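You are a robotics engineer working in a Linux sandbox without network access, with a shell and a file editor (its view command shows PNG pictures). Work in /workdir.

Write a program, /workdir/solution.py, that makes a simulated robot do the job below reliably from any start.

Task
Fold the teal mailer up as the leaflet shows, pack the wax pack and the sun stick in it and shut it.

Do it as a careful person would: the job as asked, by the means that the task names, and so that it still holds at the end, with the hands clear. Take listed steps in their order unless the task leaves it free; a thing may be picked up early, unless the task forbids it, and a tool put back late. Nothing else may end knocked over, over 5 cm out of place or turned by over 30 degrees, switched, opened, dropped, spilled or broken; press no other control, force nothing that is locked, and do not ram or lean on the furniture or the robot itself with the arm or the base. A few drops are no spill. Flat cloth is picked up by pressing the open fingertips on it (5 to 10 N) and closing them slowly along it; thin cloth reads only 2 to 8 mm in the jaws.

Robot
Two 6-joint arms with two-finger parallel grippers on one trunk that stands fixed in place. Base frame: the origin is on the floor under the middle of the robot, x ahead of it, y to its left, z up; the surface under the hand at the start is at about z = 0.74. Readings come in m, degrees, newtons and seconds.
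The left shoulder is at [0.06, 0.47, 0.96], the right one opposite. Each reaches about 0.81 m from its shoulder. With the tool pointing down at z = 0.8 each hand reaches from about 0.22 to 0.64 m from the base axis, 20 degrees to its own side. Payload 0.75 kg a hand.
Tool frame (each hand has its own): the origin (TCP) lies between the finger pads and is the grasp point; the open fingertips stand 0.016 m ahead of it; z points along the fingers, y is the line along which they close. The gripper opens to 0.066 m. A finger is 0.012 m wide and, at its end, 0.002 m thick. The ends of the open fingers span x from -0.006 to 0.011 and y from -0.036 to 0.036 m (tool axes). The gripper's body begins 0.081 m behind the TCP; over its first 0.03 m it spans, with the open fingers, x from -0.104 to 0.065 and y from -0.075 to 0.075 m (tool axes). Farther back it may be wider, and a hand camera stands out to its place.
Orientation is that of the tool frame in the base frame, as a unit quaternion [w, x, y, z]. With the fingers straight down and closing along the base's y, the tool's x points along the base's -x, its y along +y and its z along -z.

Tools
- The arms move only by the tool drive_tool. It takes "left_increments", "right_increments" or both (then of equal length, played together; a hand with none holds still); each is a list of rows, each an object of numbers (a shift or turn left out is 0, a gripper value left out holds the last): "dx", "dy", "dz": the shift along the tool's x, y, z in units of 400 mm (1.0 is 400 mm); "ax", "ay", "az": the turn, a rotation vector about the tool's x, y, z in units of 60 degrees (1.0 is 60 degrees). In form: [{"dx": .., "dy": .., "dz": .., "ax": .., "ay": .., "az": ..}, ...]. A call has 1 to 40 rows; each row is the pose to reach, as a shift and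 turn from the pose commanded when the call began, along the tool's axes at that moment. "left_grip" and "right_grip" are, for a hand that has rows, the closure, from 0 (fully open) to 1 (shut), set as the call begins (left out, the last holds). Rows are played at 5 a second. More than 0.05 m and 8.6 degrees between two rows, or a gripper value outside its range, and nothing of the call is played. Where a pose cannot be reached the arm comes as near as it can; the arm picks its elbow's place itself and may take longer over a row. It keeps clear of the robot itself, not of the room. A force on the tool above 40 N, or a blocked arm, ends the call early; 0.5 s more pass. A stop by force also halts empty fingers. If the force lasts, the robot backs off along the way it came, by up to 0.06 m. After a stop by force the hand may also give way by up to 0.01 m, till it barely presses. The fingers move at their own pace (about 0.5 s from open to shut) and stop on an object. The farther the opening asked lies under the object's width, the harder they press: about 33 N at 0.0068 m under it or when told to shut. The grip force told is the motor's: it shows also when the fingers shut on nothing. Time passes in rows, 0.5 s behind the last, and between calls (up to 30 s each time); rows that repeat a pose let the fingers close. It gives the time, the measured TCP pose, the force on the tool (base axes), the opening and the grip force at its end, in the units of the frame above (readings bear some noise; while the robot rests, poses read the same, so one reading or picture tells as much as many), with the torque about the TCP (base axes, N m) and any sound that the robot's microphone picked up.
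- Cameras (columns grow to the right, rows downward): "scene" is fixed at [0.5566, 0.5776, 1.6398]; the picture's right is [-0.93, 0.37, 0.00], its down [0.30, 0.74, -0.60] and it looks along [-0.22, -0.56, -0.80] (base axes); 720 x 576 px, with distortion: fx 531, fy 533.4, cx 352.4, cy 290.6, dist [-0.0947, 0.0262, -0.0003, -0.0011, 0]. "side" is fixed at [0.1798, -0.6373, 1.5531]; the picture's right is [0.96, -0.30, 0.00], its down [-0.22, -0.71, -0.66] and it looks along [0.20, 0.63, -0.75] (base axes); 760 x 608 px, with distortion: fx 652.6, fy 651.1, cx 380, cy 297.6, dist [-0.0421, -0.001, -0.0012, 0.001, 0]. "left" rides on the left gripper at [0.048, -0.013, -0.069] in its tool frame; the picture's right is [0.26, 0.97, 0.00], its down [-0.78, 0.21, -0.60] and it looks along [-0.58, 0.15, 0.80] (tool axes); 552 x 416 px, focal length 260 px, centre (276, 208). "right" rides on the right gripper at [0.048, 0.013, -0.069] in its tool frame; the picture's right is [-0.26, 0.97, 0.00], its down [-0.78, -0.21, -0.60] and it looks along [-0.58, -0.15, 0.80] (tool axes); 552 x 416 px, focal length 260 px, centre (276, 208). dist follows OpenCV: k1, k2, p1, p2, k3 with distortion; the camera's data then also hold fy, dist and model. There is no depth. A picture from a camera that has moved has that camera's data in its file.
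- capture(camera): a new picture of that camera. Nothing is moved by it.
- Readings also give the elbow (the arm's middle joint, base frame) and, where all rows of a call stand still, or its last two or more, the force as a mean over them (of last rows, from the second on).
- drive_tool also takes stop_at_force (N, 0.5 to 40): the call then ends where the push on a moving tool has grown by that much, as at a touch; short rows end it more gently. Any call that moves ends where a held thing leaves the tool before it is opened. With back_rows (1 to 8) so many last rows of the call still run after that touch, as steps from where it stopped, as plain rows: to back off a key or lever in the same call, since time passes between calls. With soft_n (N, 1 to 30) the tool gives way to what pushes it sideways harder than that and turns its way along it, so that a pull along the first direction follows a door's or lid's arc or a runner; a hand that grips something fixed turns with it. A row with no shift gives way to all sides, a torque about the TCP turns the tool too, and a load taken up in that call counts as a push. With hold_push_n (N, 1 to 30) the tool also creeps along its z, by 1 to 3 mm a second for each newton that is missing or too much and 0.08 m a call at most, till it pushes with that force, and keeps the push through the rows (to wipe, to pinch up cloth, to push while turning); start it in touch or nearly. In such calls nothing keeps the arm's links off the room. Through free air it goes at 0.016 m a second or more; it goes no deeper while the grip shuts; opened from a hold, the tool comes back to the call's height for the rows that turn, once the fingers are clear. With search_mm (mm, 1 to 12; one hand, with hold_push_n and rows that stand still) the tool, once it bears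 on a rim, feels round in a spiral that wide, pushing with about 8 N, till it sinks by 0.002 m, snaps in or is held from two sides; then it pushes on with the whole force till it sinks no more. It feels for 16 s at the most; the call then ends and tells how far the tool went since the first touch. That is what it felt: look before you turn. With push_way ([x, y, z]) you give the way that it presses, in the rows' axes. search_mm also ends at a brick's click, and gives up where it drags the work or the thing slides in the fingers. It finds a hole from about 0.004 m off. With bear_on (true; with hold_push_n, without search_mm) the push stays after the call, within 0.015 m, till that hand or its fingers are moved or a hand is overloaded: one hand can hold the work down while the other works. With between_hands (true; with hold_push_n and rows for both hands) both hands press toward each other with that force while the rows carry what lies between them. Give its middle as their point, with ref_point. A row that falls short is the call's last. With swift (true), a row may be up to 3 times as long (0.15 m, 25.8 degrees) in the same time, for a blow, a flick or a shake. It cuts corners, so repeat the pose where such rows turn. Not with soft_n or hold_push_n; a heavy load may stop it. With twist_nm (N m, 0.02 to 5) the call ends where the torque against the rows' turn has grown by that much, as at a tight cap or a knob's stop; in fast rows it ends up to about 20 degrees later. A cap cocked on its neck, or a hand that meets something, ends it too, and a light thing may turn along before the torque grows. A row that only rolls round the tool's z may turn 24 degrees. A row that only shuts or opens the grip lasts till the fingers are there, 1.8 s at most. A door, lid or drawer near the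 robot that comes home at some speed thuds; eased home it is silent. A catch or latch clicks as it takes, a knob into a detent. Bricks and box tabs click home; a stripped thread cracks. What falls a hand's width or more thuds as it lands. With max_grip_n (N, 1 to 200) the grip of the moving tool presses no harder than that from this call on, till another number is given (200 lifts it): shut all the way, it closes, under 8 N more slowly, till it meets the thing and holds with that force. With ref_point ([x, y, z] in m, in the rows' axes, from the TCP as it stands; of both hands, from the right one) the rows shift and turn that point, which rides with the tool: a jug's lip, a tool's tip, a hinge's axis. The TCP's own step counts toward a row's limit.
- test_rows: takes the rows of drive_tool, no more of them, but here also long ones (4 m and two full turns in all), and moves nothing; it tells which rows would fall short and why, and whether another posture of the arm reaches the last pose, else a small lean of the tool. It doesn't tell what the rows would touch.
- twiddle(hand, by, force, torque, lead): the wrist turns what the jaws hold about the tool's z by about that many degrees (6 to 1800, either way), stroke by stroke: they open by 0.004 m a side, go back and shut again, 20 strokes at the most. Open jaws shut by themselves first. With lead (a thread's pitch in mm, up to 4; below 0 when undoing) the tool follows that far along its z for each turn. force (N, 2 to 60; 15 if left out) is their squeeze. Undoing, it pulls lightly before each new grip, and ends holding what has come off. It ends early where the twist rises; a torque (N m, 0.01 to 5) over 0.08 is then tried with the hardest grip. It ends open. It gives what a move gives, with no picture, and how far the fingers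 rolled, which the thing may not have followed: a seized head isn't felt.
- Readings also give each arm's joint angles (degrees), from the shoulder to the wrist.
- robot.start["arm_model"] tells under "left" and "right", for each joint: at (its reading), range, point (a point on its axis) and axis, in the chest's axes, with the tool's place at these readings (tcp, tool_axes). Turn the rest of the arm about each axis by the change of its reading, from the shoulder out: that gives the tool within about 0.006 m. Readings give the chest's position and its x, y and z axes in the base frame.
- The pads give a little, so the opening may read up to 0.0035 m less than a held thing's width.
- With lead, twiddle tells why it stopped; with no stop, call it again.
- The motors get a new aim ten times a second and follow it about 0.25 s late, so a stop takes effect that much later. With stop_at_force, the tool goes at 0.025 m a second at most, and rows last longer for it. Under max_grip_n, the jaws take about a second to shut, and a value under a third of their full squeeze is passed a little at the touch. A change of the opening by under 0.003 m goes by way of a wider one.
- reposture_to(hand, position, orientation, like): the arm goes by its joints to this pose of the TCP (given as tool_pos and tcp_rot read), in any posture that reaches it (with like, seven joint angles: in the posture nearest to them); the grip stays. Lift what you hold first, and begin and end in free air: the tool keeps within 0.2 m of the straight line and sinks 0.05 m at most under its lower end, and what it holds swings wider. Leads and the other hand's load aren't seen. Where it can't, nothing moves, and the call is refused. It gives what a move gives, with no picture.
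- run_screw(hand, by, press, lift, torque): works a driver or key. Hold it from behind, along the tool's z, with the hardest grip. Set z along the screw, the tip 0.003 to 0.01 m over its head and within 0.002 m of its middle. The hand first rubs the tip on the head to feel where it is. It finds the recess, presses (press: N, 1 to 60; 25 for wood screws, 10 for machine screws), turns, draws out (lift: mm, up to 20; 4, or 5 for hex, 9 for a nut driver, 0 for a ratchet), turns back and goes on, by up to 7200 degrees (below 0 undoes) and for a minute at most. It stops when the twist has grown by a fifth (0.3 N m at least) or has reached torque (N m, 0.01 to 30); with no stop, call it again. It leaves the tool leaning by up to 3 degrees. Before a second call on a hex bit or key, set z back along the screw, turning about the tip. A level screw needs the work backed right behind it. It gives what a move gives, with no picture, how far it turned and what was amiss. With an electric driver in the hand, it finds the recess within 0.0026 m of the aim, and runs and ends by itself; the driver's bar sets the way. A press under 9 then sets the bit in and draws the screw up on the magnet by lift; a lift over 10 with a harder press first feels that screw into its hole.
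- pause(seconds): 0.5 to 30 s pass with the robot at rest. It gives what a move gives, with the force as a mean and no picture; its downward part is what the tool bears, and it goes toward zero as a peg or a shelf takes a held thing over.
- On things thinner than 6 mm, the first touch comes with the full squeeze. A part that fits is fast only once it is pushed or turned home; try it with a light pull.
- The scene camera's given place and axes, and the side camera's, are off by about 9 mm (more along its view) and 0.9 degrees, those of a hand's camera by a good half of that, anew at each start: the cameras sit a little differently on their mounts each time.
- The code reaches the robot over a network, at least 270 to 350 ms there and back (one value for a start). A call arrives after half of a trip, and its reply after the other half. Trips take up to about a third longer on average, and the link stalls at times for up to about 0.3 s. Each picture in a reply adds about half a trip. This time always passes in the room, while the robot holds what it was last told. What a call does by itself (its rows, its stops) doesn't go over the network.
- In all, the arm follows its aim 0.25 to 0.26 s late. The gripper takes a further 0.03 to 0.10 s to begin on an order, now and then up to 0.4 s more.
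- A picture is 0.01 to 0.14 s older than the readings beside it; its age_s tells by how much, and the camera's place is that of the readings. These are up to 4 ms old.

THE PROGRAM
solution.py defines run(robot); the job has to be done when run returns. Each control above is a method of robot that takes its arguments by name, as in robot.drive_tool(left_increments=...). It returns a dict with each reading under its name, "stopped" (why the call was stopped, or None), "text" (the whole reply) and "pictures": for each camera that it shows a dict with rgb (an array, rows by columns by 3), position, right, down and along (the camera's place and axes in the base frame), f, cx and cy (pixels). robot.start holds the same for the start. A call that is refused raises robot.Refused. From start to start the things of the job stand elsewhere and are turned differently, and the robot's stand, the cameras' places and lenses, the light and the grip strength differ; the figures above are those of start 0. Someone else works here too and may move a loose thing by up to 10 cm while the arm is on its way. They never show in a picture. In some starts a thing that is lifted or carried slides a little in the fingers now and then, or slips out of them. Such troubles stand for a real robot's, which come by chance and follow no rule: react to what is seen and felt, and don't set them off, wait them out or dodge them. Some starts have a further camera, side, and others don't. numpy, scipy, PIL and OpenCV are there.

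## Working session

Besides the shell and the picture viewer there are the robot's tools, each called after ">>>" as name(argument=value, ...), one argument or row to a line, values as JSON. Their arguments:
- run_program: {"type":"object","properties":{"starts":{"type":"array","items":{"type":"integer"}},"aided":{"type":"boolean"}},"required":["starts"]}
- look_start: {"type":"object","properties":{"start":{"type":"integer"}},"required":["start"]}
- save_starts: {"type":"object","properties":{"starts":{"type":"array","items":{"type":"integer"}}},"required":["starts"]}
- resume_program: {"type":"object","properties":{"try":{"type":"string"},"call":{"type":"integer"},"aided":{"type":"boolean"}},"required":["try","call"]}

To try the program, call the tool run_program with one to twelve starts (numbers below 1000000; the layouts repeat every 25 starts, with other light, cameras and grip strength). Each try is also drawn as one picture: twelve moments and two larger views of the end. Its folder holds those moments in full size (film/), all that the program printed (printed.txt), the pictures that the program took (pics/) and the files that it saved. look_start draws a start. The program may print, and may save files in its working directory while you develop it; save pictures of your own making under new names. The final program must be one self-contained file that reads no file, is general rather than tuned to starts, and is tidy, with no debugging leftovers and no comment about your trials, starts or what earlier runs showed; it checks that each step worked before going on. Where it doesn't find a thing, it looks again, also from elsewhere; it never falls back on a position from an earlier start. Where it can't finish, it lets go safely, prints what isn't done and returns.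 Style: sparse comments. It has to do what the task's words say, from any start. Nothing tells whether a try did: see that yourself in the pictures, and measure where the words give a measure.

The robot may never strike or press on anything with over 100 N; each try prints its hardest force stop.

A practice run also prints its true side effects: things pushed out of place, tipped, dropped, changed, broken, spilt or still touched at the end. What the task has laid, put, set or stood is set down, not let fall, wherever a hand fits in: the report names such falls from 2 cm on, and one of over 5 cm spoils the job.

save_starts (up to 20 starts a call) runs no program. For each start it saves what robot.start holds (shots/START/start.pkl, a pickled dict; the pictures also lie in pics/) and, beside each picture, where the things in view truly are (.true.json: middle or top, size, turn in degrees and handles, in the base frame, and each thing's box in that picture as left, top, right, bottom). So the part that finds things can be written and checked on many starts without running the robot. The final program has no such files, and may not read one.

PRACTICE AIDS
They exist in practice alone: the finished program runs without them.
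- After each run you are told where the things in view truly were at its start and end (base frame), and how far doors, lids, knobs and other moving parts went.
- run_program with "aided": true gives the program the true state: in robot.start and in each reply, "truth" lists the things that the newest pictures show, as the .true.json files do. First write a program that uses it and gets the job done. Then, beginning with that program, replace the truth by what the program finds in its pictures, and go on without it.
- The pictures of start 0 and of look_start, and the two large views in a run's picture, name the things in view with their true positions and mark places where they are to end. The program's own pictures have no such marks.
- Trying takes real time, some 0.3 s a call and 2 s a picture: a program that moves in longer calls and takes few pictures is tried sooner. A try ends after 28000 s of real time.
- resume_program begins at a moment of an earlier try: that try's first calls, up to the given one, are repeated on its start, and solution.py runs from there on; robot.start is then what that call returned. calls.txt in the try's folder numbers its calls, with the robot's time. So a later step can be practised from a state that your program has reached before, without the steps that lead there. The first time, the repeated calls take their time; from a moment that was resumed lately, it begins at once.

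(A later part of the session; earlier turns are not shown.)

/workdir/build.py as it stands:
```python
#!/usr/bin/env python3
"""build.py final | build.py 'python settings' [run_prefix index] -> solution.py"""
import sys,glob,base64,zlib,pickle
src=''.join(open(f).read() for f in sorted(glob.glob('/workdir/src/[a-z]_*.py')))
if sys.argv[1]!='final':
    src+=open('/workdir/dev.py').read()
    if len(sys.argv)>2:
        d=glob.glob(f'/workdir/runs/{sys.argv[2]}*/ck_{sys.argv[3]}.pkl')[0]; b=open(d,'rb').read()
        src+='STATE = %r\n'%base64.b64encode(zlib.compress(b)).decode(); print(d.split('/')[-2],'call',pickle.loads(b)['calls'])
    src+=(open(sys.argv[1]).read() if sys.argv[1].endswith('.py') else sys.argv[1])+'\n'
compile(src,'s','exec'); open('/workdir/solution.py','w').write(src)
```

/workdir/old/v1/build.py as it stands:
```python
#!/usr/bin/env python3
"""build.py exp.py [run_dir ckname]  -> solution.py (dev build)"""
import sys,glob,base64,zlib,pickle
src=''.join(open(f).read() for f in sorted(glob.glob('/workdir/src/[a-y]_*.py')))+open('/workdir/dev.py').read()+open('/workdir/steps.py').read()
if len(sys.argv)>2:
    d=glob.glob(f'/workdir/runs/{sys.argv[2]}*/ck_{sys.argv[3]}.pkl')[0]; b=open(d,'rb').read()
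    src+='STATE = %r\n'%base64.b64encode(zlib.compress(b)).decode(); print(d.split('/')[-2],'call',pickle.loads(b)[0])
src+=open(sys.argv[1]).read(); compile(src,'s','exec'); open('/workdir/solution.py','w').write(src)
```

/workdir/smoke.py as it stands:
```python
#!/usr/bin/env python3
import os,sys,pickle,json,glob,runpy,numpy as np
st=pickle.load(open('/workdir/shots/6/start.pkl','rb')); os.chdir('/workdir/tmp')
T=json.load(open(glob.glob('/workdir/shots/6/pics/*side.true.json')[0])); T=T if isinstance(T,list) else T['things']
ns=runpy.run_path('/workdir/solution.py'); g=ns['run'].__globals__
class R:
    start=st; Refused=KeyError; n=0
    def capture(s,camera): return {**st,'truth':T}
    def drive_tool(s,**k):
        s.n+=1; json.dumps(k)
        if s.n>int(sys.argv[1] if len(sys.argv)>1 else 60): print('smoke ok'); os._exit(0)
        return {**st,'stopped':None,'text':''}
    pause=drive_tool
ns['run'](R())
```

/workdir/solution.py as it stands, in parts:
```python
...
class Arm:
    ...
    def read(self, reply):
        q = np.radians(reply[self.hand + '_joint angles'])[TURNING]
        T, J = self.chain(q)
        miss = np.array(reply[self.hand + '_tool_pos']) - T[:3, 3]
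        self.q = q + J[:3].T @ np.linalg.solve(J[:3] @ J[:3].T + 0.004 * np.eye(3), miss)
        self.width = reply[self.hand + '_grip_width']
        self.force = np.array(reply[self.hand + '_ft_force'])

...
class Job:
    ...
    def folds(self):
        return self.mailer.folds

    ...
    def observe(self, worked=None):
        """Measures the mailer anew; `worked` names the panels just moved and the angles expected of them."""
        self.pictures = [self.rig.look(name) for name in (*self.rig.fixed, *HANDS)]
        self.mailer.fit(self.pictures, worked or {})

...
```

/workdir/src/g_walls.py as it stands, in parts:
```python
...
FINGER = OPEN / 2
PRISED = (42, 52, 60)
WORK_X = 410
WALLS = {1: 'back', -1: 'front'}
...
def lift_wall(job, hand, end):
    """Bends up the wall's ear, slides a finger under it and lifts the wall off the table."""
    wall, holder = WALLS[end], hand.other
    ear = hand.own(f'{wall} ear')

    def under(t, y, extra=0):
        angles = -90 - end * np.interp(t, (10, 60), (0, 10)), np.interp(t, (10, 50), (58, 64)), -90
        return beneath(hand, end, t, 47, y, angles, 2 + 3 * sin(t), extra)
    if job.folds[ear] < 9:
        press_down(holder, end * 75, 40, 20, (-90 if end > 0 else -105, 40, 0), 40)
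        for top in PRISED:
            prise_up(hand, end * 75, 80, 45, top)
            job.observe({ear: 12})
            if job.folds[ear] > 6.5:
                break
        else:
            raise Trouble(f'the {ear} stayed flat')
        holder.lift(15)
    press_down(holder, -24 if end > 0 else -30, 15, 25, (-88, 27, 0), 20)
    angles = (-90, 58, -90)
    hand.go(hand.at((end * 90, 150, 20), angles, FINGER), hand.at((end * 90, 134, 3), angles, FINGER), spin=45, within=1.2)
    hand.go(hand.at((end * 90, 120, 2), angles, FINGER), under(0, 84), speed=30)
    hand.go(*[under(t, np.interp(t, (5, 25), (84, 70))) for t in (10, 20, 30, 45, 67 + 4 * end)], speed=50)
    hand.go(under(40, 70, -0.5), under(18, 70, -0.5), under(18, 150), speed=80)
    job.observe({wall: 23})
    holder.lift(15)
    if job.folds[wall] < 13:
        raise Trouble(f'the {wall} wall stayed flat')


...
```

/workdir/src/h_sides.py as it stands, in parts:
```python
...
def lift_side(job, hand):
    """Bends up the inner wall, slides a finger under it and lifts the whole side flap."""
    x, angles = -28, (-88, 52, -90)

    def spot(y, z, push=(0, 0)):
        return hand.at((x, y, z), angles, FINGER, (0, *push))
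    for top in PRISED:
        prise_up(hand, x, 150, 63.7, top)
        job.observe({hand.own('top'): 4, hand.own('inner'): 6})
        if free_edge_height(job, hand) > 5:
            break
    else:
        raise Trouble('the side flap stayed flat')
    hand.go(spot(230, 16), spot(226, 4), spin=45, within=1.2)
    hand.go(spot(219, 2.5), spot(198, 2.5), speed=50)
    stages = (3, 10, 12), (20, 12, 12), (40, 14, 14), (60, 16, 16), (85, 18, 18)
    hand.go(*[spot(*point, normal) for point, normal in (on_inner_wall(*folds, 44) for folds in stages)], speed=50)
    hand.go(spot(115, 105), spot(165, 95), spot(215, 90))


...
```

```bash
cd /workdir && python3 - <<'E'
def sub(f,a,b):
    s=open(f).read(); assert s.count(a)==1,(f,a,s.count(a)); open(f,'w').write(s.replace(a,b))
sub('src/g_walls.py','PRISED = (42, 52, 60)\n','')
sub('src/g_walls.py','for top in PRISED:','for top in (50, 55, 60):')
sub('src/g_walls.py','job.observe({ear: 12})\n            if job.folds[ear] > 6.5:','job.observe({ear: 18})\n            if job.folds[ear] > 8:')
sub('src/h_sides.py','for top in PRISED:','for top in (42, 52, 60):')
E
./build.py final && python3 -u smoke.py 6; python3 -m pyflakes solution.py 2>&1 | head; cp solution.py old/final_b.py; grep -n "#" solution.py; grep -n "open(\|pickle\|truth" solution.py
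```

```text
smoke ok
python3.13: No module named pyflakes
99:# The mailer's frame: x toward the lid, y along the floor's long side, z up from the table.
605:    # Joint zeros, the arm's footing, the camera on the hand.
604:    """Kinematics of one arm as it is read, and the errors between that and the truth."""
```

>>> run_program(
  starts=[400,401,402,403,404,405,406,407,408,409,410,411],
)

```text
start 400: the program ran to its end; ended at 1438 s after 656 calls; force stops 0; side effects: none; picture: runs/075_start400/film.png
truly, at the start (base frame, m): teal mailer middle [0.407, 0.059, 0.741], turned -134.0 degrees; wax pack middle [0.388, 0.375, 0.75], turned 141.0 degrees; teal mailer inside top [0.41, 0.056, 0.743], turned -134.0 degrees; sun stick middle [0.346, -0.319, 0.749], turned -11.0 degrees; teal mailer left front ear middle [0.42, 0.187, 0.741], turned to -0.0 degrees (shut 90.0, open 0.0); teal mailer front wall middle [0.349, 0.114, 0.741], turned to 0.0 degrees (shut 90.0, open 0.0); teal mailer left outer wall middle [0.487, 0.142, 0.741], turned to -0.0 degrees (shut 90.0, open 0.0); teal mailer left wall top middle [0.511, 0.168, 0.741], turned to -0.0 degrees (shut 90.0, open 0.0); teal mailer left inner wall middle [0.534, 0.192, 0.741], turned to -0.0 degrees (shut 90.0, open 0.0); teal mailer right front ear middle [0.28, 0.04, 0.741], turned to -0.0 degrees (shut 90.0, open 0.0); teal mailer right inner wall middle [0.281, -0.074, 0.741], turned to -0.0 degrees (shut 90.0, open 0.0); teal mailer left back ear middle [0.534, 0.078, 0.741], turned to 0.0 degrees (shut 90.0, open 0.0); teal mailer right wall top middle [0.304, -0.049, 0.741], turned to -0.0 degrees (shut 90.0, open 0.0); teal mailer right outer wall middle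 [0.328, -0.024, 0.741], turned to -0.0 degrees (shut 90.0, open 0.0); teal mailer back wall middle [0.466, 0.004, 0.741], turned to -0.0 degrees (shut 90.0, open 0.0); teal mailer right back ear middle [0.395, -0.069, 0.741], turned to 0.0 degrees (shut 90.0, open 0.0)
truly, at the end (base frame, m): teal mailer middle [0.405, -0.018, 0.741], turned -87.0 degrees; teal mailer left wall top middle [0.401, 0.062, 0.804], turned to 94.0 degrees (shut 90.0, open 0.0); teal mailer right wall top middle [0.409, -0.098, 0.804], turned to 93.4 degrees (shut 90.0, open 0.0); teal mailer left outer wall middle [0.401, 0.065, 0.773], turned to 89.6 degrees (shut 90.0, open 0.0); teal mailer right front ear middle [0.378, -0.099, 0.773], turned to 89.6 degrees (shut 90.0, open 0.0); teal mailer left inner wall middle [0.401, 0.058, 0.773], turned to 85.3 degrees (shut 90.0, open 0.0); teal mailer right outer wall middle [0.409, -0.101, 0.773], turned to 89.6 degrees (shut 90.0, open 0.0); teal mailer left lid wing middle [0.403, 0.052, 0.779], turned to 94.4 degrees (shut 90.0, open 0.0); teal mailer right inner wall middle [0.408, -0.094, 0.773], turned to 86.0 degrees (shut 90.0, open 0.0); teal mailer lid middle [0.405, -0.018, 0.802], turned to 91.5 degrees (shut 90.0, open 0.0); teal mailer tuck flap middle [0.358, -0.02, 0.772], turned to 88.0 degrees (shut 90.0, open 0.0); teal mailer front wall middle [0.353, -0.02, 0.773], turned to 84.9 degrees (shut 90.0, open 0.0); teal mailer back wall middle [0.453, -0.016, 0.773], turned to 91.2 degrees (shut 90.0, open 0.0); leaflet middle [0.715, 0.169, 0.873], turned -74.0 degrees
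truly, parts that move: teal mailer left front ear turns from 90 (shut) to 0 (open) degrees: -0 at the start, -16.7 to 158 on the way, 89.4 at the end; teal mailer front wall turns from 90 (shut) to 0 (open) degrees: 0 at the start, 0 to 143.3 on the way, 84.9 at the end; teal mailer left outer wall turns from 90 (shut) to 0 (open) degrees: -0 at the start, -3.3 to 90.6 on the way, 89.6 at the end; teal mailer left wall top turns from 90 (shut) to 0 (open) degrees: -0 at the start, -0.2 to 99.5 on the way, 94 at the end; teal mailer left inner wall turns from 90 (shut) to 0 (open) degrees: -0 at the start, -0 to 109.7 on the way, 85.3 at the end; teal mailer right front ear turns from 90 (shut) to 0 (open) degrees: -0 at the start, -14.2 to 163.5 on the way, 89.6 at the end; teal mailer right inner wall turns from 90 (shut) to 0 (open) degrees: -0 at the start, -0 to 109.2 on the way, 86 at the end; teal mailer left back ear turns from 90 (shut) to 0 (open) degrees: 0 at the start, -31.9 to 170.6 on the way, 89.4 at the end
The mailer is folded, packed and shut.

start 401: the program ran to its end; ended at 1486 s after 653 calls; force stops 0; side effects: none; picture: runs/075_start401/film.png
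truly, at the start (base frame, m): teal mailer middle [0.37, -0.109, 0.741], turned 17.0 degrees; wax pack middle [0.444, 0.335, 0.75], turned -148.0 degrees; teal mailer inside top [0.368, -0.105, 0.743], turned 17.0 degrees; sun stick middle [0.438, -0.315, 0.749], turned 163.0 degrees; teal mailer front wall middle [0.393, -0.186, 0.741], turned to 0.0 degrees (shut 90.0, open 0.0); teal mailer left front ear middle [0.296, -0.215, 0.741], turned to -0.0 degrees (shut 90.0, open 0.0); teal mailer left outer wall middle [0.26, -0.143, 0.741], turned to -0.0 degrees (shut 90.0, open 0.0); teal mailer right front ear middle [0.49, -0.154, 0.741], turned to -0.0 degrees (shut 90.0, open 0.0); teal mailer left wall top middle [0.226, -0.154, 0.741], turned to -0.0 degrees (shut 90.0, open 0.0); teal mailer back wall middle [0.346, -0.032, 0.741], turned to -0.0 degrees (shut 90.0, open 0.0); teal mailer right outer wall middle [0.479, -0.075, 0.741], turned to -0.0 degrees (shut 90.0, open 0.0); teal mailer left inner wall middle [0.194, -0.164, 0.741], turned to -0.0 degrees (shut 90.0, open 0.0); teal mailer left back ear middle [0.249, -0.064, 0.741], turned to 0.0 degrees (shut 90.0, open 0.0); teal mailer right wall top middle [0.513, -0.064, 0.741], turned to -0.0 degrees (shut 90.0, open 0.0); teal mailer right back ear middle [0.443, -0.004, 0.741], turned to 0.0 degrees (shut 90.0, open 0.0); teal mailer tuck flap middle [0.3, 0.115, 0.741], turned to -0.0 degrees (shut 90.0, open 0.0)
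truly, at the end (base frame, m): teal mailer middle [0.4, -0.011, 0.741], turned -88.0 degrees; teal mailer left wall top middle [0.398, 0.069, 0.804], turned to 93.7 degrees (shut 90.0, open 0.0); teal mailer right wall top middle [0.402, -0.091, 0.804], turned to 93.8 degrees (shut 90.0, open 0.0); teal mailer left outer wall middle [0.398, 0.072, 0.773], turned to 89.6 degrees (shut 90.0, open 0.0); teal mailer right outer wall middle [0.402, -0.095, 0.773], turned to 89.6 degrees (shut 90.0, open 0.0); teal mailer left inner wall middle [0.398, 0.065, 0.773], turned to 85.6 degrees (shut 90.0, open 0.0); teal mailer right front ear middle [0.373, -0.092, 0.773], turned to 89.4 degrees (shut 90.0, open 0.0); teal mailer right inner wall middle [0.402, -0.087, 0.773], turned to 85.5 degrees (shut 90.0, open 0.0); teal mailer lid middle [0.4, -0.011, 0.802], turned to 91.5 degrees (shut 90.0, open 0.0); teal mailer tuck flap middle [0.354, -0.012, 0.772], turned to 88.0 degrees (shut 90.0, open 0.0); teal mailer front wall middle [0.349, -0.012, 0.773], turned to 86.6 degrees (shut 90.0, open 0.0); teal mailer back wall middle [0.449, -0.01, 0.773], turned to 91.2 degrees (shut 90.0, open 0.0); leaflet middle [0.75, -0.094, 0.873], turned -100.0 degrees
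truly, parts that move: teal mailer front wall turns from 90 (shut) to 0 (open) degrees: 0 at the start, 0 to 143 on the way, 86.6 at the end; teal mailer left front ear turns from 90 (shut) to 0 (open) degrees: -0 at the start, -15 to 163.2 on the way, 89.4 at the end; teal mailer left outer wall turns from 90 (shut) to 0 (open) degrees: -0 at the start, -2.5 to 90.6 on the way, 89.6 at the end; teal mailer right front ear turns from 90 (shut) to 0 (open) degrees: -0 at the start, -13.6 to 107.4 on the way, 89.4 at the end; teal mailer left wall top turns from 90 (shut) to 0 (open) degrees: -0 at the start, -0.1 to 94.9 on the way, 93.7 at the end; teal mailer back wall turns from 90 (shut) to 0 (open) degrees: -0 at the start, -0.1 to 91.2 on the way, 91.2 at the end; teal mailer right outer wall turns from 90 (shut) to 0 (open) degrees: -0 at the start, -0.2 to 90.9 on the way, 89.6 at the end; teal mailer left inner wall turns from 90 (shut) to 0 (open) degrees: -0 at the start, -0 to 108.4 on the way, 85.6 at the end
The mailer is folded, packed and shut.

start 402: the program ran to its end; ended at 1514 s after 670 calls; force stops 0; side effects: none; picture: runs/075_start402/film.png
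truly, at the start (base frame, m): teal mailer middle [0.382, -0.053, 0.741], turned -50.0 degrees; wax pack middle [0.499, 0.312, 0.75], turned 104.0 degrees; teal mailer inside top [0.385, -0.051, 0.743], turned -50.0 degrees; sun stick middle [0.438, -0.3, 0.749], turned 175.0 degrees; teal mailer right front ear middle [0.387, -0.182, 0.741], turned to -0.0 degrees (shut 90.0, open 0.0); teal mailer left inner wall middle [0.263, 0.087, 0.741], turned to -0.0 degrees (shut 90.0, open 0.0); teal mailer left wall top middle [0.285, 0.061, 0.741], turned to -0.0 degrees (shut 90.0, open 0.0); teal mailer front wall middle [0.321, -0.105, 0.741], turned to 0.0 degrees (shut 90.0, open 0.0); teal mailer right outer wall middle [0.456, -0.141, 0.741], turned to -0.0 degrees (shut 90.0, open 0.0); teal mailer left outer wall middle [0.308, 0.035, 0.741], turned to -0.0 degrees (shut 90.0, open 0.0); teal mailer right wall top middle [0.479, -0.167, 0.741], turned to -0.0 degrees (shut 90.0, open 0.0); teal mailer right inner wall middle [0.501, -0.193, 0.741], turned to -0.0 degrees (shut 90.0, open 0.0); teal mailer left back ear middle [0.377, 0.075, 0.741], turned to 0.0 degrees (shut 90.0, open 0.0); teal mailer left front ear middle [0.256, -0.027, 0.741], turned to -0.0 degrees (shut 90.0, open 0.0); teal mailer left lid wing middle [0.442, 0.122, 0.741], turned to 0.0 degrees (shut 90.0, open 0.0); teal mailer right back ear middle [0.508, -0.079, 0.741], turned to 0.0 degrees (shut 90.0, open 0.0)
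truly, at the end (base frame, m): teal mailer middle [0.409, 0.0, 0.741], turned -93.0 degrees; teal mailer left wall top middle [0.414, 0.08, 0.804], turned to 93.3 degrees (shut 90.0, open 0.0); teal mailer right wall top middle [0.405, -0.08, 0.805], turned to 84.9 degrees (shut 90.0, open 0.0); teal mailer left outer wall middle [0.414, 0.083, 0.773], turned to 89.6 degrees (shut 90.0, open 0.0); teal mailer left front ear middle [0.383, 0.081, 0.773], turned to 89.4 degrees (shut 90.0, open 0.0); teal mailer right outer wall middle [0.405, -0.084, 0.773], turned to 89.6 degrees (shut 90.0, open 0.0); teal mailer left inner wall middle [0.414, 0.076, 0.773], turned to 86.1 degrees (shut 90.0, open 0.0); teal mailer left lid wing middle [0.415, 0.071, 0.779], turned to 91.5 degrees (shut 90.0, open 0.0); teal mailer right front ear middle [0.374, -0.079, 0.773], turned to 89.4 degrees (shut 90.0, open 0.0); teal mailer right inner wall middle [0.405, -0.077, 0.774], turned to 94.4 degrees (shut 90.0, open 0.0); teal mailer lid middle [0.41, 0.0, 0.802], turned to 91.5 degrees (shut 90.0, open 0.0); teal mailer tuck flap middle [0.363, 0.002, 0.772], turned to 88.0 degrees (shut 90.0, open 0.0); teal mailer front wall middle [0.357, 0.003, 0.773], turned to 84.3 degrees (shut 90.0, open 0.0); teal mailer back wall middle [0.458, -0.003, 0.773], turned to 91.2 degrees (shut 90.0, open 0.0); leaflet middle [0.724, 0.114, 0.873], turned -86.0 degrees
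truly, parts that move: teal mailer right front ear turns from 90 (shut) to 0 (open) degrees: -0 at the start, -14.1 to 161.2 on the way, 89.4 at the end; teal mailer left inner wall turns from 90 (shut) to 0 (open) degrees: -0 at the start, -0 to 109.3 on the way, 86.1 at the end; teal mailer left wall top turns from 90 (shut) to 0 (open) degrees: -0 at the start, -0 to 99.7 on the way, 93.3 at the end; teal mailer front wall turns from 90 (shut) to 0 (open) degrees: 0 at the start, 0 to 143.3 on the way, 84.3 at the end; teal mailer right outer wall turns from 90 (shut) to 0 (open) degrees: -0 at the start, -9.2 to 90.9 on the way, 89.6 at the end; teal mailer left outer wall turns from 90 (shut) to 0 (open) degrees: -0 at the start, -3.7 to 90.6 on the way, 89.6 at the end; teal mailer right wall top turns from 90 (shut) to 0 (open) degrees: -0 at the start, -0.2 to 97.4 on the way, 84.9 at the end; teal mailer right inner wall turns from 90 (shut) to 0 (open) degrees: -0 at the start, -0 to 109.1 on the way, 94.4 at the end
The mailer is folded, packed and shut.

start 403: the program ran to its end; ended at 1541 s after 659 calls; force stops 0; side effects: none; picture: runs/075_start403/film.png
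truly, at the start (base frame, m): teal mailer middle [0.505, -0.101, 0.741], turned 95.0 degrees; wax pack middle [0.518, 0.278, 0.75], turned 167.0 degrees; teal mailer inside top [0.501, -0.102, 0.743], turned 95.0 degrees; sun stick middle [0.471, -0.398, 0.749], turned 143.0 degrees; teal mailer left lid wing middle [0.356, -0.21, 0.741], turned to 0.0 degrees (shut 90.0, open 0.0); teal mailer left back ear middle [0.436, -0.209, 0.741], turned to 0.0 degrees (shut 90.0, open 0.0); teal mailer lid middle [0.346, -0.116, 0.741], turned to -0.0 degrees (shut 90.0, open 0.0); teal mailer back wall middle [0.425, -0.109, 0.741], turned to -0.0 degrees (shut 90.0, open 0.0); teal mailer tuck flap middle [0.272, -0.123, 0.741], turned to -0.0 degrees (shut 90.0, open 0.0); teal mailer right lid wing middle [0.338, -0.021, 0.741], turned to 0.0 degrees (shut 90.0, open 0.0); teal mailer right back ear middle [0.417, -0.008, 0.741], turned to 0.0 degrees (shut 90.0, open 0.0); teal mailer right inner wall middle [0.488, 0.082, 0.741], turned to -0.0 degrees (shut 90.0, open 0.0); teal mailer left outer wall middle [0.516, -0.216, 0.741], turned to -0.0 degrees (shut 90.0, open 0.0); teal mailer right wall top middle [0.491, 0.048, 0.741], turned to -0.0 degrees (shut 90.0, open 0.0); teal mailer left wall top middle [0.519, -0.25, 0.741], turned to -0.0 degrees (shut 90.0, open 0.0); teal mailer left inner wall middle [0.522, -0.284, 0.741], turned to -0.0 degrees (shut 90.0, open 0.0)
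truly, at the end (base frame, m): teal mailer middle [0.383, -0.003, 0.741], turned -82.0 degrees; teal mailer left wall top middle [0.372, 0.077, 0.805], turned to 87.4 degrees (shut 90.0, open 0.0); teal mailer right wall top middle [0.394, -0.082, 0.804], turned to 94.1 degrees (shut 90.0, open 0.0); teal mailer left outer wall middle [0.372, 0.08, 0.773], turned to 89.6 degrees (shut 90.0, open 0.0); teal mailer right front ear middle [0.363, -0.086, 0.773], turned to 89.8 degrees (shut 90.0, open 0.0); teal mailer left inner wall middle [0.373, 0.073, 0.774], turned to 91.9 degrees (shut 90.0, open 0.0); teal mailer left front ear middle [0.342, 0.073, 0.773], turned to 89.4 degrees (shut 90.0, open 0.0); teal mailer right outer wall middle [0.394, -0.085, 0.773], turned to 89.6 degrees (shut 90.0, open 0.0); teal mailer right inner wall middle [0.393, -0.078, 0.773], turned to 85.2 degrees (shut 90.0, open 0.0); teal mailer lid middle [0.383, -0.003, 0.802], turned to 91.5 degrees (shut 90.0, open 0.0); teal mailer front wall middle [0.331, -0.009, 0.773], turned to 84.7 degrees (shut 90.0, open 0.0); teal mailer tuck flap middle [0.337, -0.009, 0.772], turned to 88.0 degrees (shut 90.0, open 0.0); teal mailer back wall middle [0.431, 0.004, 0.773], turned to 91.2 degrees (shut 90.0, open 0.0)
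truly, parts that move: teal mailer left lid wing turns from 90 (shut) to 0 (open) degrees: 0 at the start, 0 to 172 on the way, 95.3 at the end; teal mailer left back ear turns from 90 (shut) to 0 (open) degrees: 0 at the start, -32.6 to 168.2 on the way, 89.4 at the end; teal mailer lid turns from 90 (shut) to 0 (open) degrees: -0 at the start, -6.5 to 91.6 on the way, 91.5 at the end; teal mailer back wall turns from 90 (shut) to 0 (open) degrees: -0 at the start, -0.1 to 91.2 on the way, 91.2 at the end; teal mailer tuck flap turns from 90 (shut) to 0 (open) degrees: -0 at the start, -0.4 to 117.5 on the way, 88 at the end; teal mailer right lid wing turns from 90 (shut) to 0 (open) degrees: 0 at the start, -0.8 to 172 on the way, 93.9 at the end; teal mailer right back ear turns from 90 (shut) to 0 (open) degrees: 0 at the start, -31.6 to 168.1 on the way, 89.4 at the end; teal mailer right inner wall turns from 90 (shut) to 0 (open) degrees: -0 at the start, -0 to 109.2 on the way, 85.2 at the end
The mailer is folded, packed and shut.

start 404: the program ran to its end; ended at 1435 s after 651 calls; force stops 0; side effects: none; picture: runs/075_start404/film.png
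truly, at the start (base frame, m): teal mailer middle [0.412, -0.113, 0.741], turned 40.0 degrees; wax pack middle [0.335, 0.235, 0.75], turned -107.0 degrees; teal mailer inside top [0.409, -0.11, 0.743], turned 40.0 degrees; sun stick middle [0.385, -0.329, 0.749], turned 43.0 degrees; teal mailer right lid wing middle [0.382, 0.07, 0.741], turned to 0.0 degrees (shut 90.0, open 0.0); teal mailer lid middle [0.309, 0.009, 0.741], turned to -0.0 degrees (shut 90.0, open 0.0); teal mailer left front ear middle [0.385, -0.239, 0.741], turned to -0.0 degrees (shut 90.0, open 0.0); teal mailer back wall middle [0.36, -0.051, 0.741], turned to -0.0 degrees (shut 90.0, open 0.0); teal mailer right back ear middle [0.438, 0.012, 0.741], turned to 0.0 degrees (shut 90.0, open 0.0); teal mailer tuck flap middle [0.261, 0.067, 0.741], turned to -0.0 degrees (shut 90.0, open 0.0); teal mailer front wall middle [0.463, -0.175, 0.741], turned to 0.0 degrees (shut 90.0, open 0.0); teal mailer left lid wing middle [0.237, -0.052, 0.741], turned to 0.0 degrees (shut 90.0, open 0.0); teal mailer left outer wall middle [0.323, -0.187, 0.741], turned to -0.0 degrees (shut 90.0, open 0.0); teal mailer left wall top middle [0.297, -0.209, 0.741], turned to -0.0 degrees (shut 90.0, open 0.0); teal mailer right outer wall middle [0.5, -0.039, 0.741], turned to -0.0 degrees (shut 90.0, open 0.0); teal mailer left back ear middle [0.283, -0.118, 0.741], turned to 0.0 degrees (shut 90.0, open 0.0)
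truly, at the end (base frame, m): teal mailer middle [0.404, -0.009, 0.741], turned -88.0 degrees; teal mailer left wall top middle [0.402, 0.071, 0.804], turned to 93.8 degrees (shut 90.0, open 0.0); teal mailer right wall top middle [0.406, -0.089, 0.804], turned to 94.2 degrees (shut 90.0, open 0.0); teal mailer left outer wall middle [0.402, 0.074, 0.773], turned to 89.6 degrees (shut 90.0, open 0.0); teal mailer left front ear middle [0.371, 0.07, 0.773], turned to 89.4 degrees (shut 90.0, open 0.0); teal mailer left inner wall middle [0.402, 0.067, 0.773], turned to 85.5 degrees (shut 90.0, open 0.0); teal mailer left lid wing middle [0.404, 0.062, 0.779], turned to 92.1 degrees (shut 90.0, open 0.0); teal mailer right outer wall middle [0.406, -0.093, 0.773], turned to 89.6 degrees (shut 90.0, open 0.0); teal mailer right front ear middle [0.376, -0.09, 0.773], turned to 89.4 degrees (shut 90.0, open 0.0); teal mailer right inner wall middle [0.406, -0.086, 0.773], turned to 85.1 degrees (shut 90.0, open 0.0); teal mailer right lid wing middle [0.408, -0.079, 0.779], turned to 94.7 degrees (shut 90.0, open 0.0); teal mailer lid middle [0.404, -0.009, 0.802], turned to 91.5 degrees (shut 90.0, open 0.0); teal mailer tuck flap middle [0.358, -0.011, 0.772], turned to 88.0 degrees (shut 90.0, open 0.0); teal mailer front wall middle [0.352, -0.011, 0.773], turned to 84.7 degrees (shut 90.0, open 0.0); teal mailer back wall middle [0.452, -0.008, 0.773], turned to 91.2 degrees (shut 90.0, open 0.0); leaflet middle [0.775, -0.066, 0.873], turned -95.0 degrees
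truly, parts that move: teal mailer right lid wing turns from 90 (shut) to 0 (open) degrees: 0 at the start, -1.2 to 172 on the way, 94.7 at the end; teal mailer lid turns from 90 (shut) to 0 (open) degrees: -0 at the start, -4.1 to 91.6 on the way, 91.5 at the end; teal mailer left front ear turns from 90 (shut) to 0 (open) degrees: -0 at the start, -15.8 to 163.9 on the way, 89.4 at the end; teal mailer back wall turns from 90 (shut) to 0 (open) degrees: -0 at the start, -0.1 to 91.2 on the way, 91.2 at the end; teal mailer right back ear turns from 90 (shut) to 0 (open) degrees: 0 at the start, -38.2 to 172 on the way, 89.7 at the end; teal mailer tuck flap turns from 90 (shut) to 0 (open) degrees: -0 at the start, -0.3 to 117.3 on the way, 88 at the end; teal mailer front wall turns from 90 (shut) to 0 (open) degrees: 0 at the start, 0 to 143.1 on the way, 84.7 at the end; teal mailer left lid wing turns from 90 (shut) to 0 (open) degrees: 0 at the start, -0.1 to 172 on the way, 92.1 at the end
The mailer is folded, packed and shut.

start 405: the program ran to its end; ended at 1401 s after 605 calls; force stops 0; side effects: none; picture: runs/075_start405/film.png
truly, at the start (base frame, m): teal mailer middle [0.37, -0.068, 0.741], turned -3.0 degrees; wax pack middle [0.306, 0.371, 0.75], turned 125.0 degrees; teal mailer inside top [0.37, -0.064, 0.743], turned -3.0 degrees; sun stick middle [0.277, -0.331, 0.749], turned 130.0 degrees; teal mailer front wall middle [0.366, -0.148, 0.741], turned to 0.0 degrees (shut 90.0, open 0.0); teal mailer right front ear middle [0.467, -0.152, 0.741], turned to -0.0 degrees (shut 90.0, open 0.0); teal mailer left front ear middle [0.265, -0.142, 0.741], turned to -0.0 degrees (shut 90.0, open 0.0); teal mailer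 lid middle [0.378, 0.091, 0.741], turned to -0.0 degrees (shut 90.0, open 0.0); teal mailer left lid wing middle [0.283, 0.096, 0.741], turned to 0.0 degrees (shut 90.0, open 0.0); teal mailer tuck flap middle [0.382, 0.166, 0.741], turned to -0.0 degrees (shut 90.0, open 0.0); teal mailer back wall middle [0.374, 0.013, 0.741], turned to -0.0 degrees (shut 90.0, open 0.0); teal mailer left back ear middle [0.273, 0.016, 0.741], turned to 0.0 degrees (shut 90.0, open 0.0); teal mailer right outer wall middle [0.485, -0.074, 0.741], turned to -0.0 degrees (shut 90.0, open 0.0); teal mailer left outer wall middle [0.255, -0.062, 0.741], turned to -0.0 degrees (shut 90.0, open 0.0); teal mailer right lid wing middle [0.473, 0.086, 0.741], turned to 0.0 degrees (shut 90.0, open 0.0); teal mailer right wall top middle [0.52, -0.076, 0.741], turned to -0.0 degrees (shut 90.0, open 0.0)
truly, at the end (base frame, m): teal mailer middle [0.403, -0.015, 0.741], turned -87.0 degrees; teal mailer left wall top middle [0.399, 0.065, 0.804], turned to 94.1 degrees (shut 90.0, open 0.0); teal mailer right wall top middle [0.407, -0.096, 0.804], turned to 93.5 degrees (shut 90.0, open 0.0); teal mailer left outer wall middle [0.398, 0.068, 0.773], turned to 89.6 degrees (shut 90.0, open 0.0); teal mailer left inner wall middle [0.399, 0.061, 0.773], turned to 85.2 degrees (shut 90.0, open 0.0); teal mailer left lid wing middle [0.401, 0.055, 0.779], turned to 92.8 degrees (shut 90.0, open 0.0); teal mailer right front ear middle [0.378, -0.097, 0.773], turned to 89.5 degrees (shut 90.0, open 0.0); teal mailer right outer wall middle [0.407, -0.099, 0.773], turned to 89.6 degrees (shut 90.0, open 0.0); teal mailer right inner wall middle [0.407, -0.092, 0.773], turned to 85.9 degrees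 (shut 90.0, open 0.0); teal mailer right lid wing middle [0.408, -0.086, 0.779], turned to 92.5 degrees (shut 90.0, open 0.0); teal mailer lid middle [0.403, -0.015, 0.802], turned to 91.5 degrees (shut 90.0, open 0.0); teal mailer tuck flap middle [0.356, -0.018, 0.772], turned to 88.0 degrees (shut 90.0, open 0.0); teal mailer front wall middle [0.352, -0.018, 0.773], turned to 86.7 degrees (shut 90.0, open 0.0); teal mailer back wall middle [0.451, -0.013, 0.773], turned to 91.2 degrees (shut 90.0, open 0.0); leaflet middle [0.719, 0.0, 0.873], turned -90.0 degrees
truly, parts that move: teal mailer front wall turns from 90 (shut) to 0 (open) degrees: 0 at the start, 0 to 144.7 on the way, 86.7 at the end; teal mailer right front ear turns from 90 (shut) to 0 (open) degrees: -0 at the start, -18.3 to 96.8 on the way, 89.5 at the end; teal mailer left front ear turns from 90 (shut) to 0 (open) degrees: -0 at the start, -18.9 to 164.9 on the way, 89.4 at the end; teal mailer lid turns from 90 (shut) to 0 (open) degrees: -0 at the start, -5.3 to 91.7 on the way, 91.5 at the end; teal mailer left lid wing turns from 90 (shut) to 0 (open) degrees: 0 at the start, 0 to 172 on the way, 92.8 at the end; teal mailer tuck flap turns from 90 (shut) to 0 (open) degrees: -0 at the start, -0 to 117.3 on the way, 88 at the end; teal mailer back wall turns from 90 (shut) to 0 (open) degrees: -0 at the start, -0.1 to 91.2 on the way, 91.2 at the end; teal mailer left back ear turns from 90 (shut) to 0 (open) degrees: 0 at the start, -32.3 to 171.6 on the way, 89.4 at the end
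The mailer is folded, packed and shut.

start 406: the program ran to its end; ended at 2288 s after 829 calls; force stops 0; side effects: none; picture: runs/075_start406/film.png
truly, at the start (base frame, m): teal mailer middle [0.37, 0.003, 0.741], turned -113.0 degrees; wax pack middle [0.418, 0.376, 0.75], turned -17.0 degrees; teal mailer inside top [0.373, 0.001, 0.743], turned -113.0 degrees; sun stick middle [0.482, -0.311, 0.749], turned -20.0 degrees; teal mailer right back ear middle [0.403, -0.121, 0.741], turned to 0.0 degrees (shut 90.0, open 0.0); teal mailer right outer wall middle [0.325, -0.103, 0.741], turned to -0.0 degrees (shut 90.0, open 0.0); teal mailer right wall top middle [0.312, -0.135, 0.741], turned to -0.0 degrees (shut 90.0, open 0.0); teal mailer right lid wing middle [0.479, -0.147, 0.741], turned to 0.0 degrees (shut 90.0, open 0.0); teal mailer right inner wall middle [0.298, -0.167, 0.741], turned to -0.0 degrees (shut 90.0, open 0.0); teal mailer back wall middle [0.444, -0.029, 0.741], turned to -0.0 degrees (shut 90.0, open 0.0); teal mailer lid middle [0.517, -0.059, 0.741], turned to -0.0 degrees (shut 90.0, open 0.0); teal mailer right front ear middle [0.258, -0.06, 0.741], turned to -0.0 degrees (shut 90.0, open 0.0); teal mailer tuck flap middle [0.586, -0.088, 0.741], turned to -0.0 degrees (shut 90.0, open 0.0); teal mailer front wall middle [0.296, 0.034, 0.741], turned to 0.0 degrees (shut 90.0, open 0.0); teal mailer left back ear middle [0.482, 0.065, 0.741], turned to 0.0 degrees (shut 90.0, open 0.0); teal mailer left lid wing middle [0.553, 0.028, 0.741], turned to 0.0 degrees (shut 90.0, open 0.0)
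truly, at the end (base frame, m): teal mailer left wall top middle [0.39, 0.069, 0.804], turned to 92.8 degrees (shut 90.0, open 0.0); teal mailer right wall top middle [0.409, -0.091, 0.804], turned to 94.3 degrees (shut 90.0, open 0.0); teal mailer left outer wall middle [0.39, 0.072, 0.773], turned to 89.6 degrees (shut 90.0, open 0.0); teal mailer right front ear middle [0.379, -0.094, 0.773], turned to 89.4 degrees (shut 90.0, open 0.0); teal mailer left inner wall middle [0.391, 0.065, 0.774], turned to 86.5 degrees (shut 90.0, open 0.0); teal mailer left front ear middle [0.36, 0.065, 0.773], turned to 89.4 degrees (shut 90.0, open 0.0); teal mailer right outer wall middle [0.409, -0.094, 0.773], turned to 89.6 degrees (shut 90.0, open 0.0); teal mailer right inner wall middle [0.408, -0.087, 0.773], turned to 85.0 degrees (shut 90.0, open 0.0); teal mailer right lid wing middle [0.409, -0.081, 0.779], turned to 94.1 degrees (shut 90.0, open 0.0); teal mailer lid middle [0.4, -0.011, 0.802], turned to 91.5 degrees (shut 90.0, open 0.0); teal mailer front wall middle [0.348, -0.017, 0.773], turned to 85.5 degrees (shut 90.0, open 0.0); teal mailer tuck flap middle [0.353, -0.016, 0.772], turned to 88.0 degrees (shut 90.0, open 0.0); teal mailer back wall middle [0.448, -0.005, 0.773], turned to 91.2 degrees (shut 90.0, open 0.0)
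truly, parts that move: teal mailer right back ear turns from 90 (shut) to 0 (open) degrees: 0 at the start, -41 to 172 on the way, 89.4 at the end; teal mailer right outer wall turns from 90 (shut) to 0 (open) degrees: -0 at the start, -0.2 to 90.4 on the way, 89.6 at the end; teal mailer right wall top turns from 90 (shut) to 0 (open) degrees: -0 at the start, -0 to 98 on the way, 94.3 at the end; teal mailer right lid wing turns from 90 (shut) to 0 (open) degrees: 0 at the start, -1.4 to 172 on the way, 94.1 at the end; teal mailer right inner wall turns from 90 (shut) to 0 (open) degrees: -0 at the start, -0.3 to 108.2 on the way, 85 at the end; teal mailer back wall turns from 90 (shut) to 0 (open) degrees: -0 at the start, -0.1 to 91.2 on the way, 91.2 at the end; teal mailer lid turns from 90 (shut) to 0 (open) degrees: -0 at the start, -5.9 to 91.6 on the way, 91.5 at the end; teal mailer right front ear turns from 90 (shut) to 0 (open) degrees: -0 at the start, -7 to 98 on the way, 89.4 at the end
folding the right side: the side flap stayed down
folding the left side: the side flap stayed down
The mailer is folded, packed and shut.

start 407: the program ran to its end; ended at 1540 s after 666 calls; force stops 0; side effects: none; picture: runs/075_start407/film.png
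truly, at the start (base frame, m): teal mailer middle [0.373, -0.065, 0.741], turned -49.0 degrees; wax pack middle [0.264, 0.235, 0.75], turned 61.0 degrees; teal mailer inside top [0.376, -0.063, 0.743], turned -49.0 degrees; sun stick middle [0.417, -0.315, 0.749], turned -53.0 degrees; teal mailer left back ear middle [0.365, 0.063, 0.741], turned to 0.0 degrees (shut 90.0, open 0.0); teal mailer left outer wall middle [0.297, 0.021, 0.741], turned to -0.0 degrees (shut 90.0, open 0.0); teal mailer left wall top middle [0.274, 0.047, 0.741], turned to -0.0 degrees (shut 90.0, open 0.0); teal mailer left inner wall middle [0.251, 0.072, 0.741], turned to -0.0 degrees (shut 90.0, open 0.0); teal mailer left lid wing middle [0.429, 0.111, 0.741], turned to 0.0 degrees (shut 90.0, open 0.0); teal mailer back wall middle [0.433, -0.012, 0.741], turned to -0.0 degrees (shut 90.0, open 0.0); teal mailer left front ear middle [0.247, -0.042, 0.741], turned to -0.0 degrees (shut 90.0, open 0.0); teal mailer lid middle [0.492, 0.04, 0.741], turned to -0.0 degrees (shut 90.0, open 0.0); teal mailer front wall middle [0.313, -0.118, 0.741], turned to 0.0 degrees (shut 90.0, open 0.0); teal mailer tuck flap middle [0.549, 0.09, 0.741], turned to -0.0 degrees (shut 90.0, open 0.0); teal mailer right front ear middle [0.381, -0.194, 0.741], turned to -0.0 degrees (shut 90.0, open 0.0); teal mailer right back ear middle [0.499, -0.089, 0.741], turned to 0.0 degrees (shut 90.0, open 0.0)
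truly, at the end (base frame, m): teal mailer middle [0.401, -0.007, 0.741], turned -86.0 degrees; teal mailer left wall top middle [0.396, 0.073, 0.804], turned to 90.4 degrees (shut 90.0, open 0.0); teal mailer right wall top middle [0.407, -0.087, 0.805], turned to 87.3 degrees (shut 90.0, open 0.0); teal mailer left outer wall middle [0.396, 0.077, 0.773], turned to 89.6 degrees (shut 90.0, open 0.0); teal mailer left front ear middle [0.366, 0.071, 0.773], turned to 89.4 degrees (shut 90.0, open 0.0); teal mailer right front ear middle [0.377, -0.089, 0.773], turned to 89.4 degrees (shut 90.0, open 0.0); teal mailer left inner wall middle [0.396, 0.069, 0.774], turned to 88.9 degrees (shut 90.0, open 0.0); teal mailer right outer wall middle [0.407, -0.09, 0.773], turned to 89.6 degrees (shut 90.0, open 0.0); teal mailer right inner wall middle [0.406, -0.083, 0.774], turned to 92.0 degrees (shut 90.0, open 0.0); teal mailer right lid wing middle [0.408, -0.079, 0.779], turned to 89.1 degrees (shut 90.0, open 0.0); teal mailer lid middle [0.401, -0.007, 0.802], turned to 91.5 degrees (shut 90.0, open 0.0); teal mailer front wall middle [0.35, -0.01, 0.773], turned to 86.0 degrees (shut 90.0, open 0.0); teal mailer tuck flap middle [0.355, -0.01, 0.772], turned to 88.0 degrees (shut 90.0, open 0.0); teal mailer back wall middle [0.449, -0.003, 0.773], turned to 91.2 degrees (shut 90.0, open 0.0); leaflet middle [0.768, -0.113, 0.873], turned -85.0 degrees
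truly, parts that move: teal mailer left back ear turns from 90 (shut) to 0 (open) degrees: 0 at the start, -32.6 to 168.5 on the way, 89.4 at the end; teal mailer left outer wall turns from 90 (shut) to 0 (open) degrees: -0 at the start, -1.6 to 90.7 on the way, 89.6 at the end; teal mailer left wall top turns from 90 (shut) to 0 (open) degrees: -0 at the start, -0 to 98.7 on the way, 90.4 at the end; teal mailer left inner wall turns from 90 (shut) to 0 (open) degrees: -0 at the start, -0 to 108.9 on the way, 88.9 at the end; teal mailer left lid wing turns from 90 (shut) to 0 (open) degrees: 0 at the start, 0 to 172 on the way, 94 at the end; teal mailer back wall turns from 90 (shut) to 0 (open) degrees: -0 at the start, -0.1 to 91.2 on the way, 91.2 at the end; teal mailer left front ear turns from 90 (shut) to 0 (open) degrees: -0 at the start, -14.8 to 158.9 on the way, 89.4 at the end; teal mailer lid turns from 90 (shut) to 0 (open) degrees: -0 at the start, -4.2 to 91.6 on the way, 91.5 at the end
The mailer is folded, packed and shut.

start 408: the program ran to its end; ended at 613 s after 343 calls; force stops 0; side effects: none; picture: runs/075_start408/film.png
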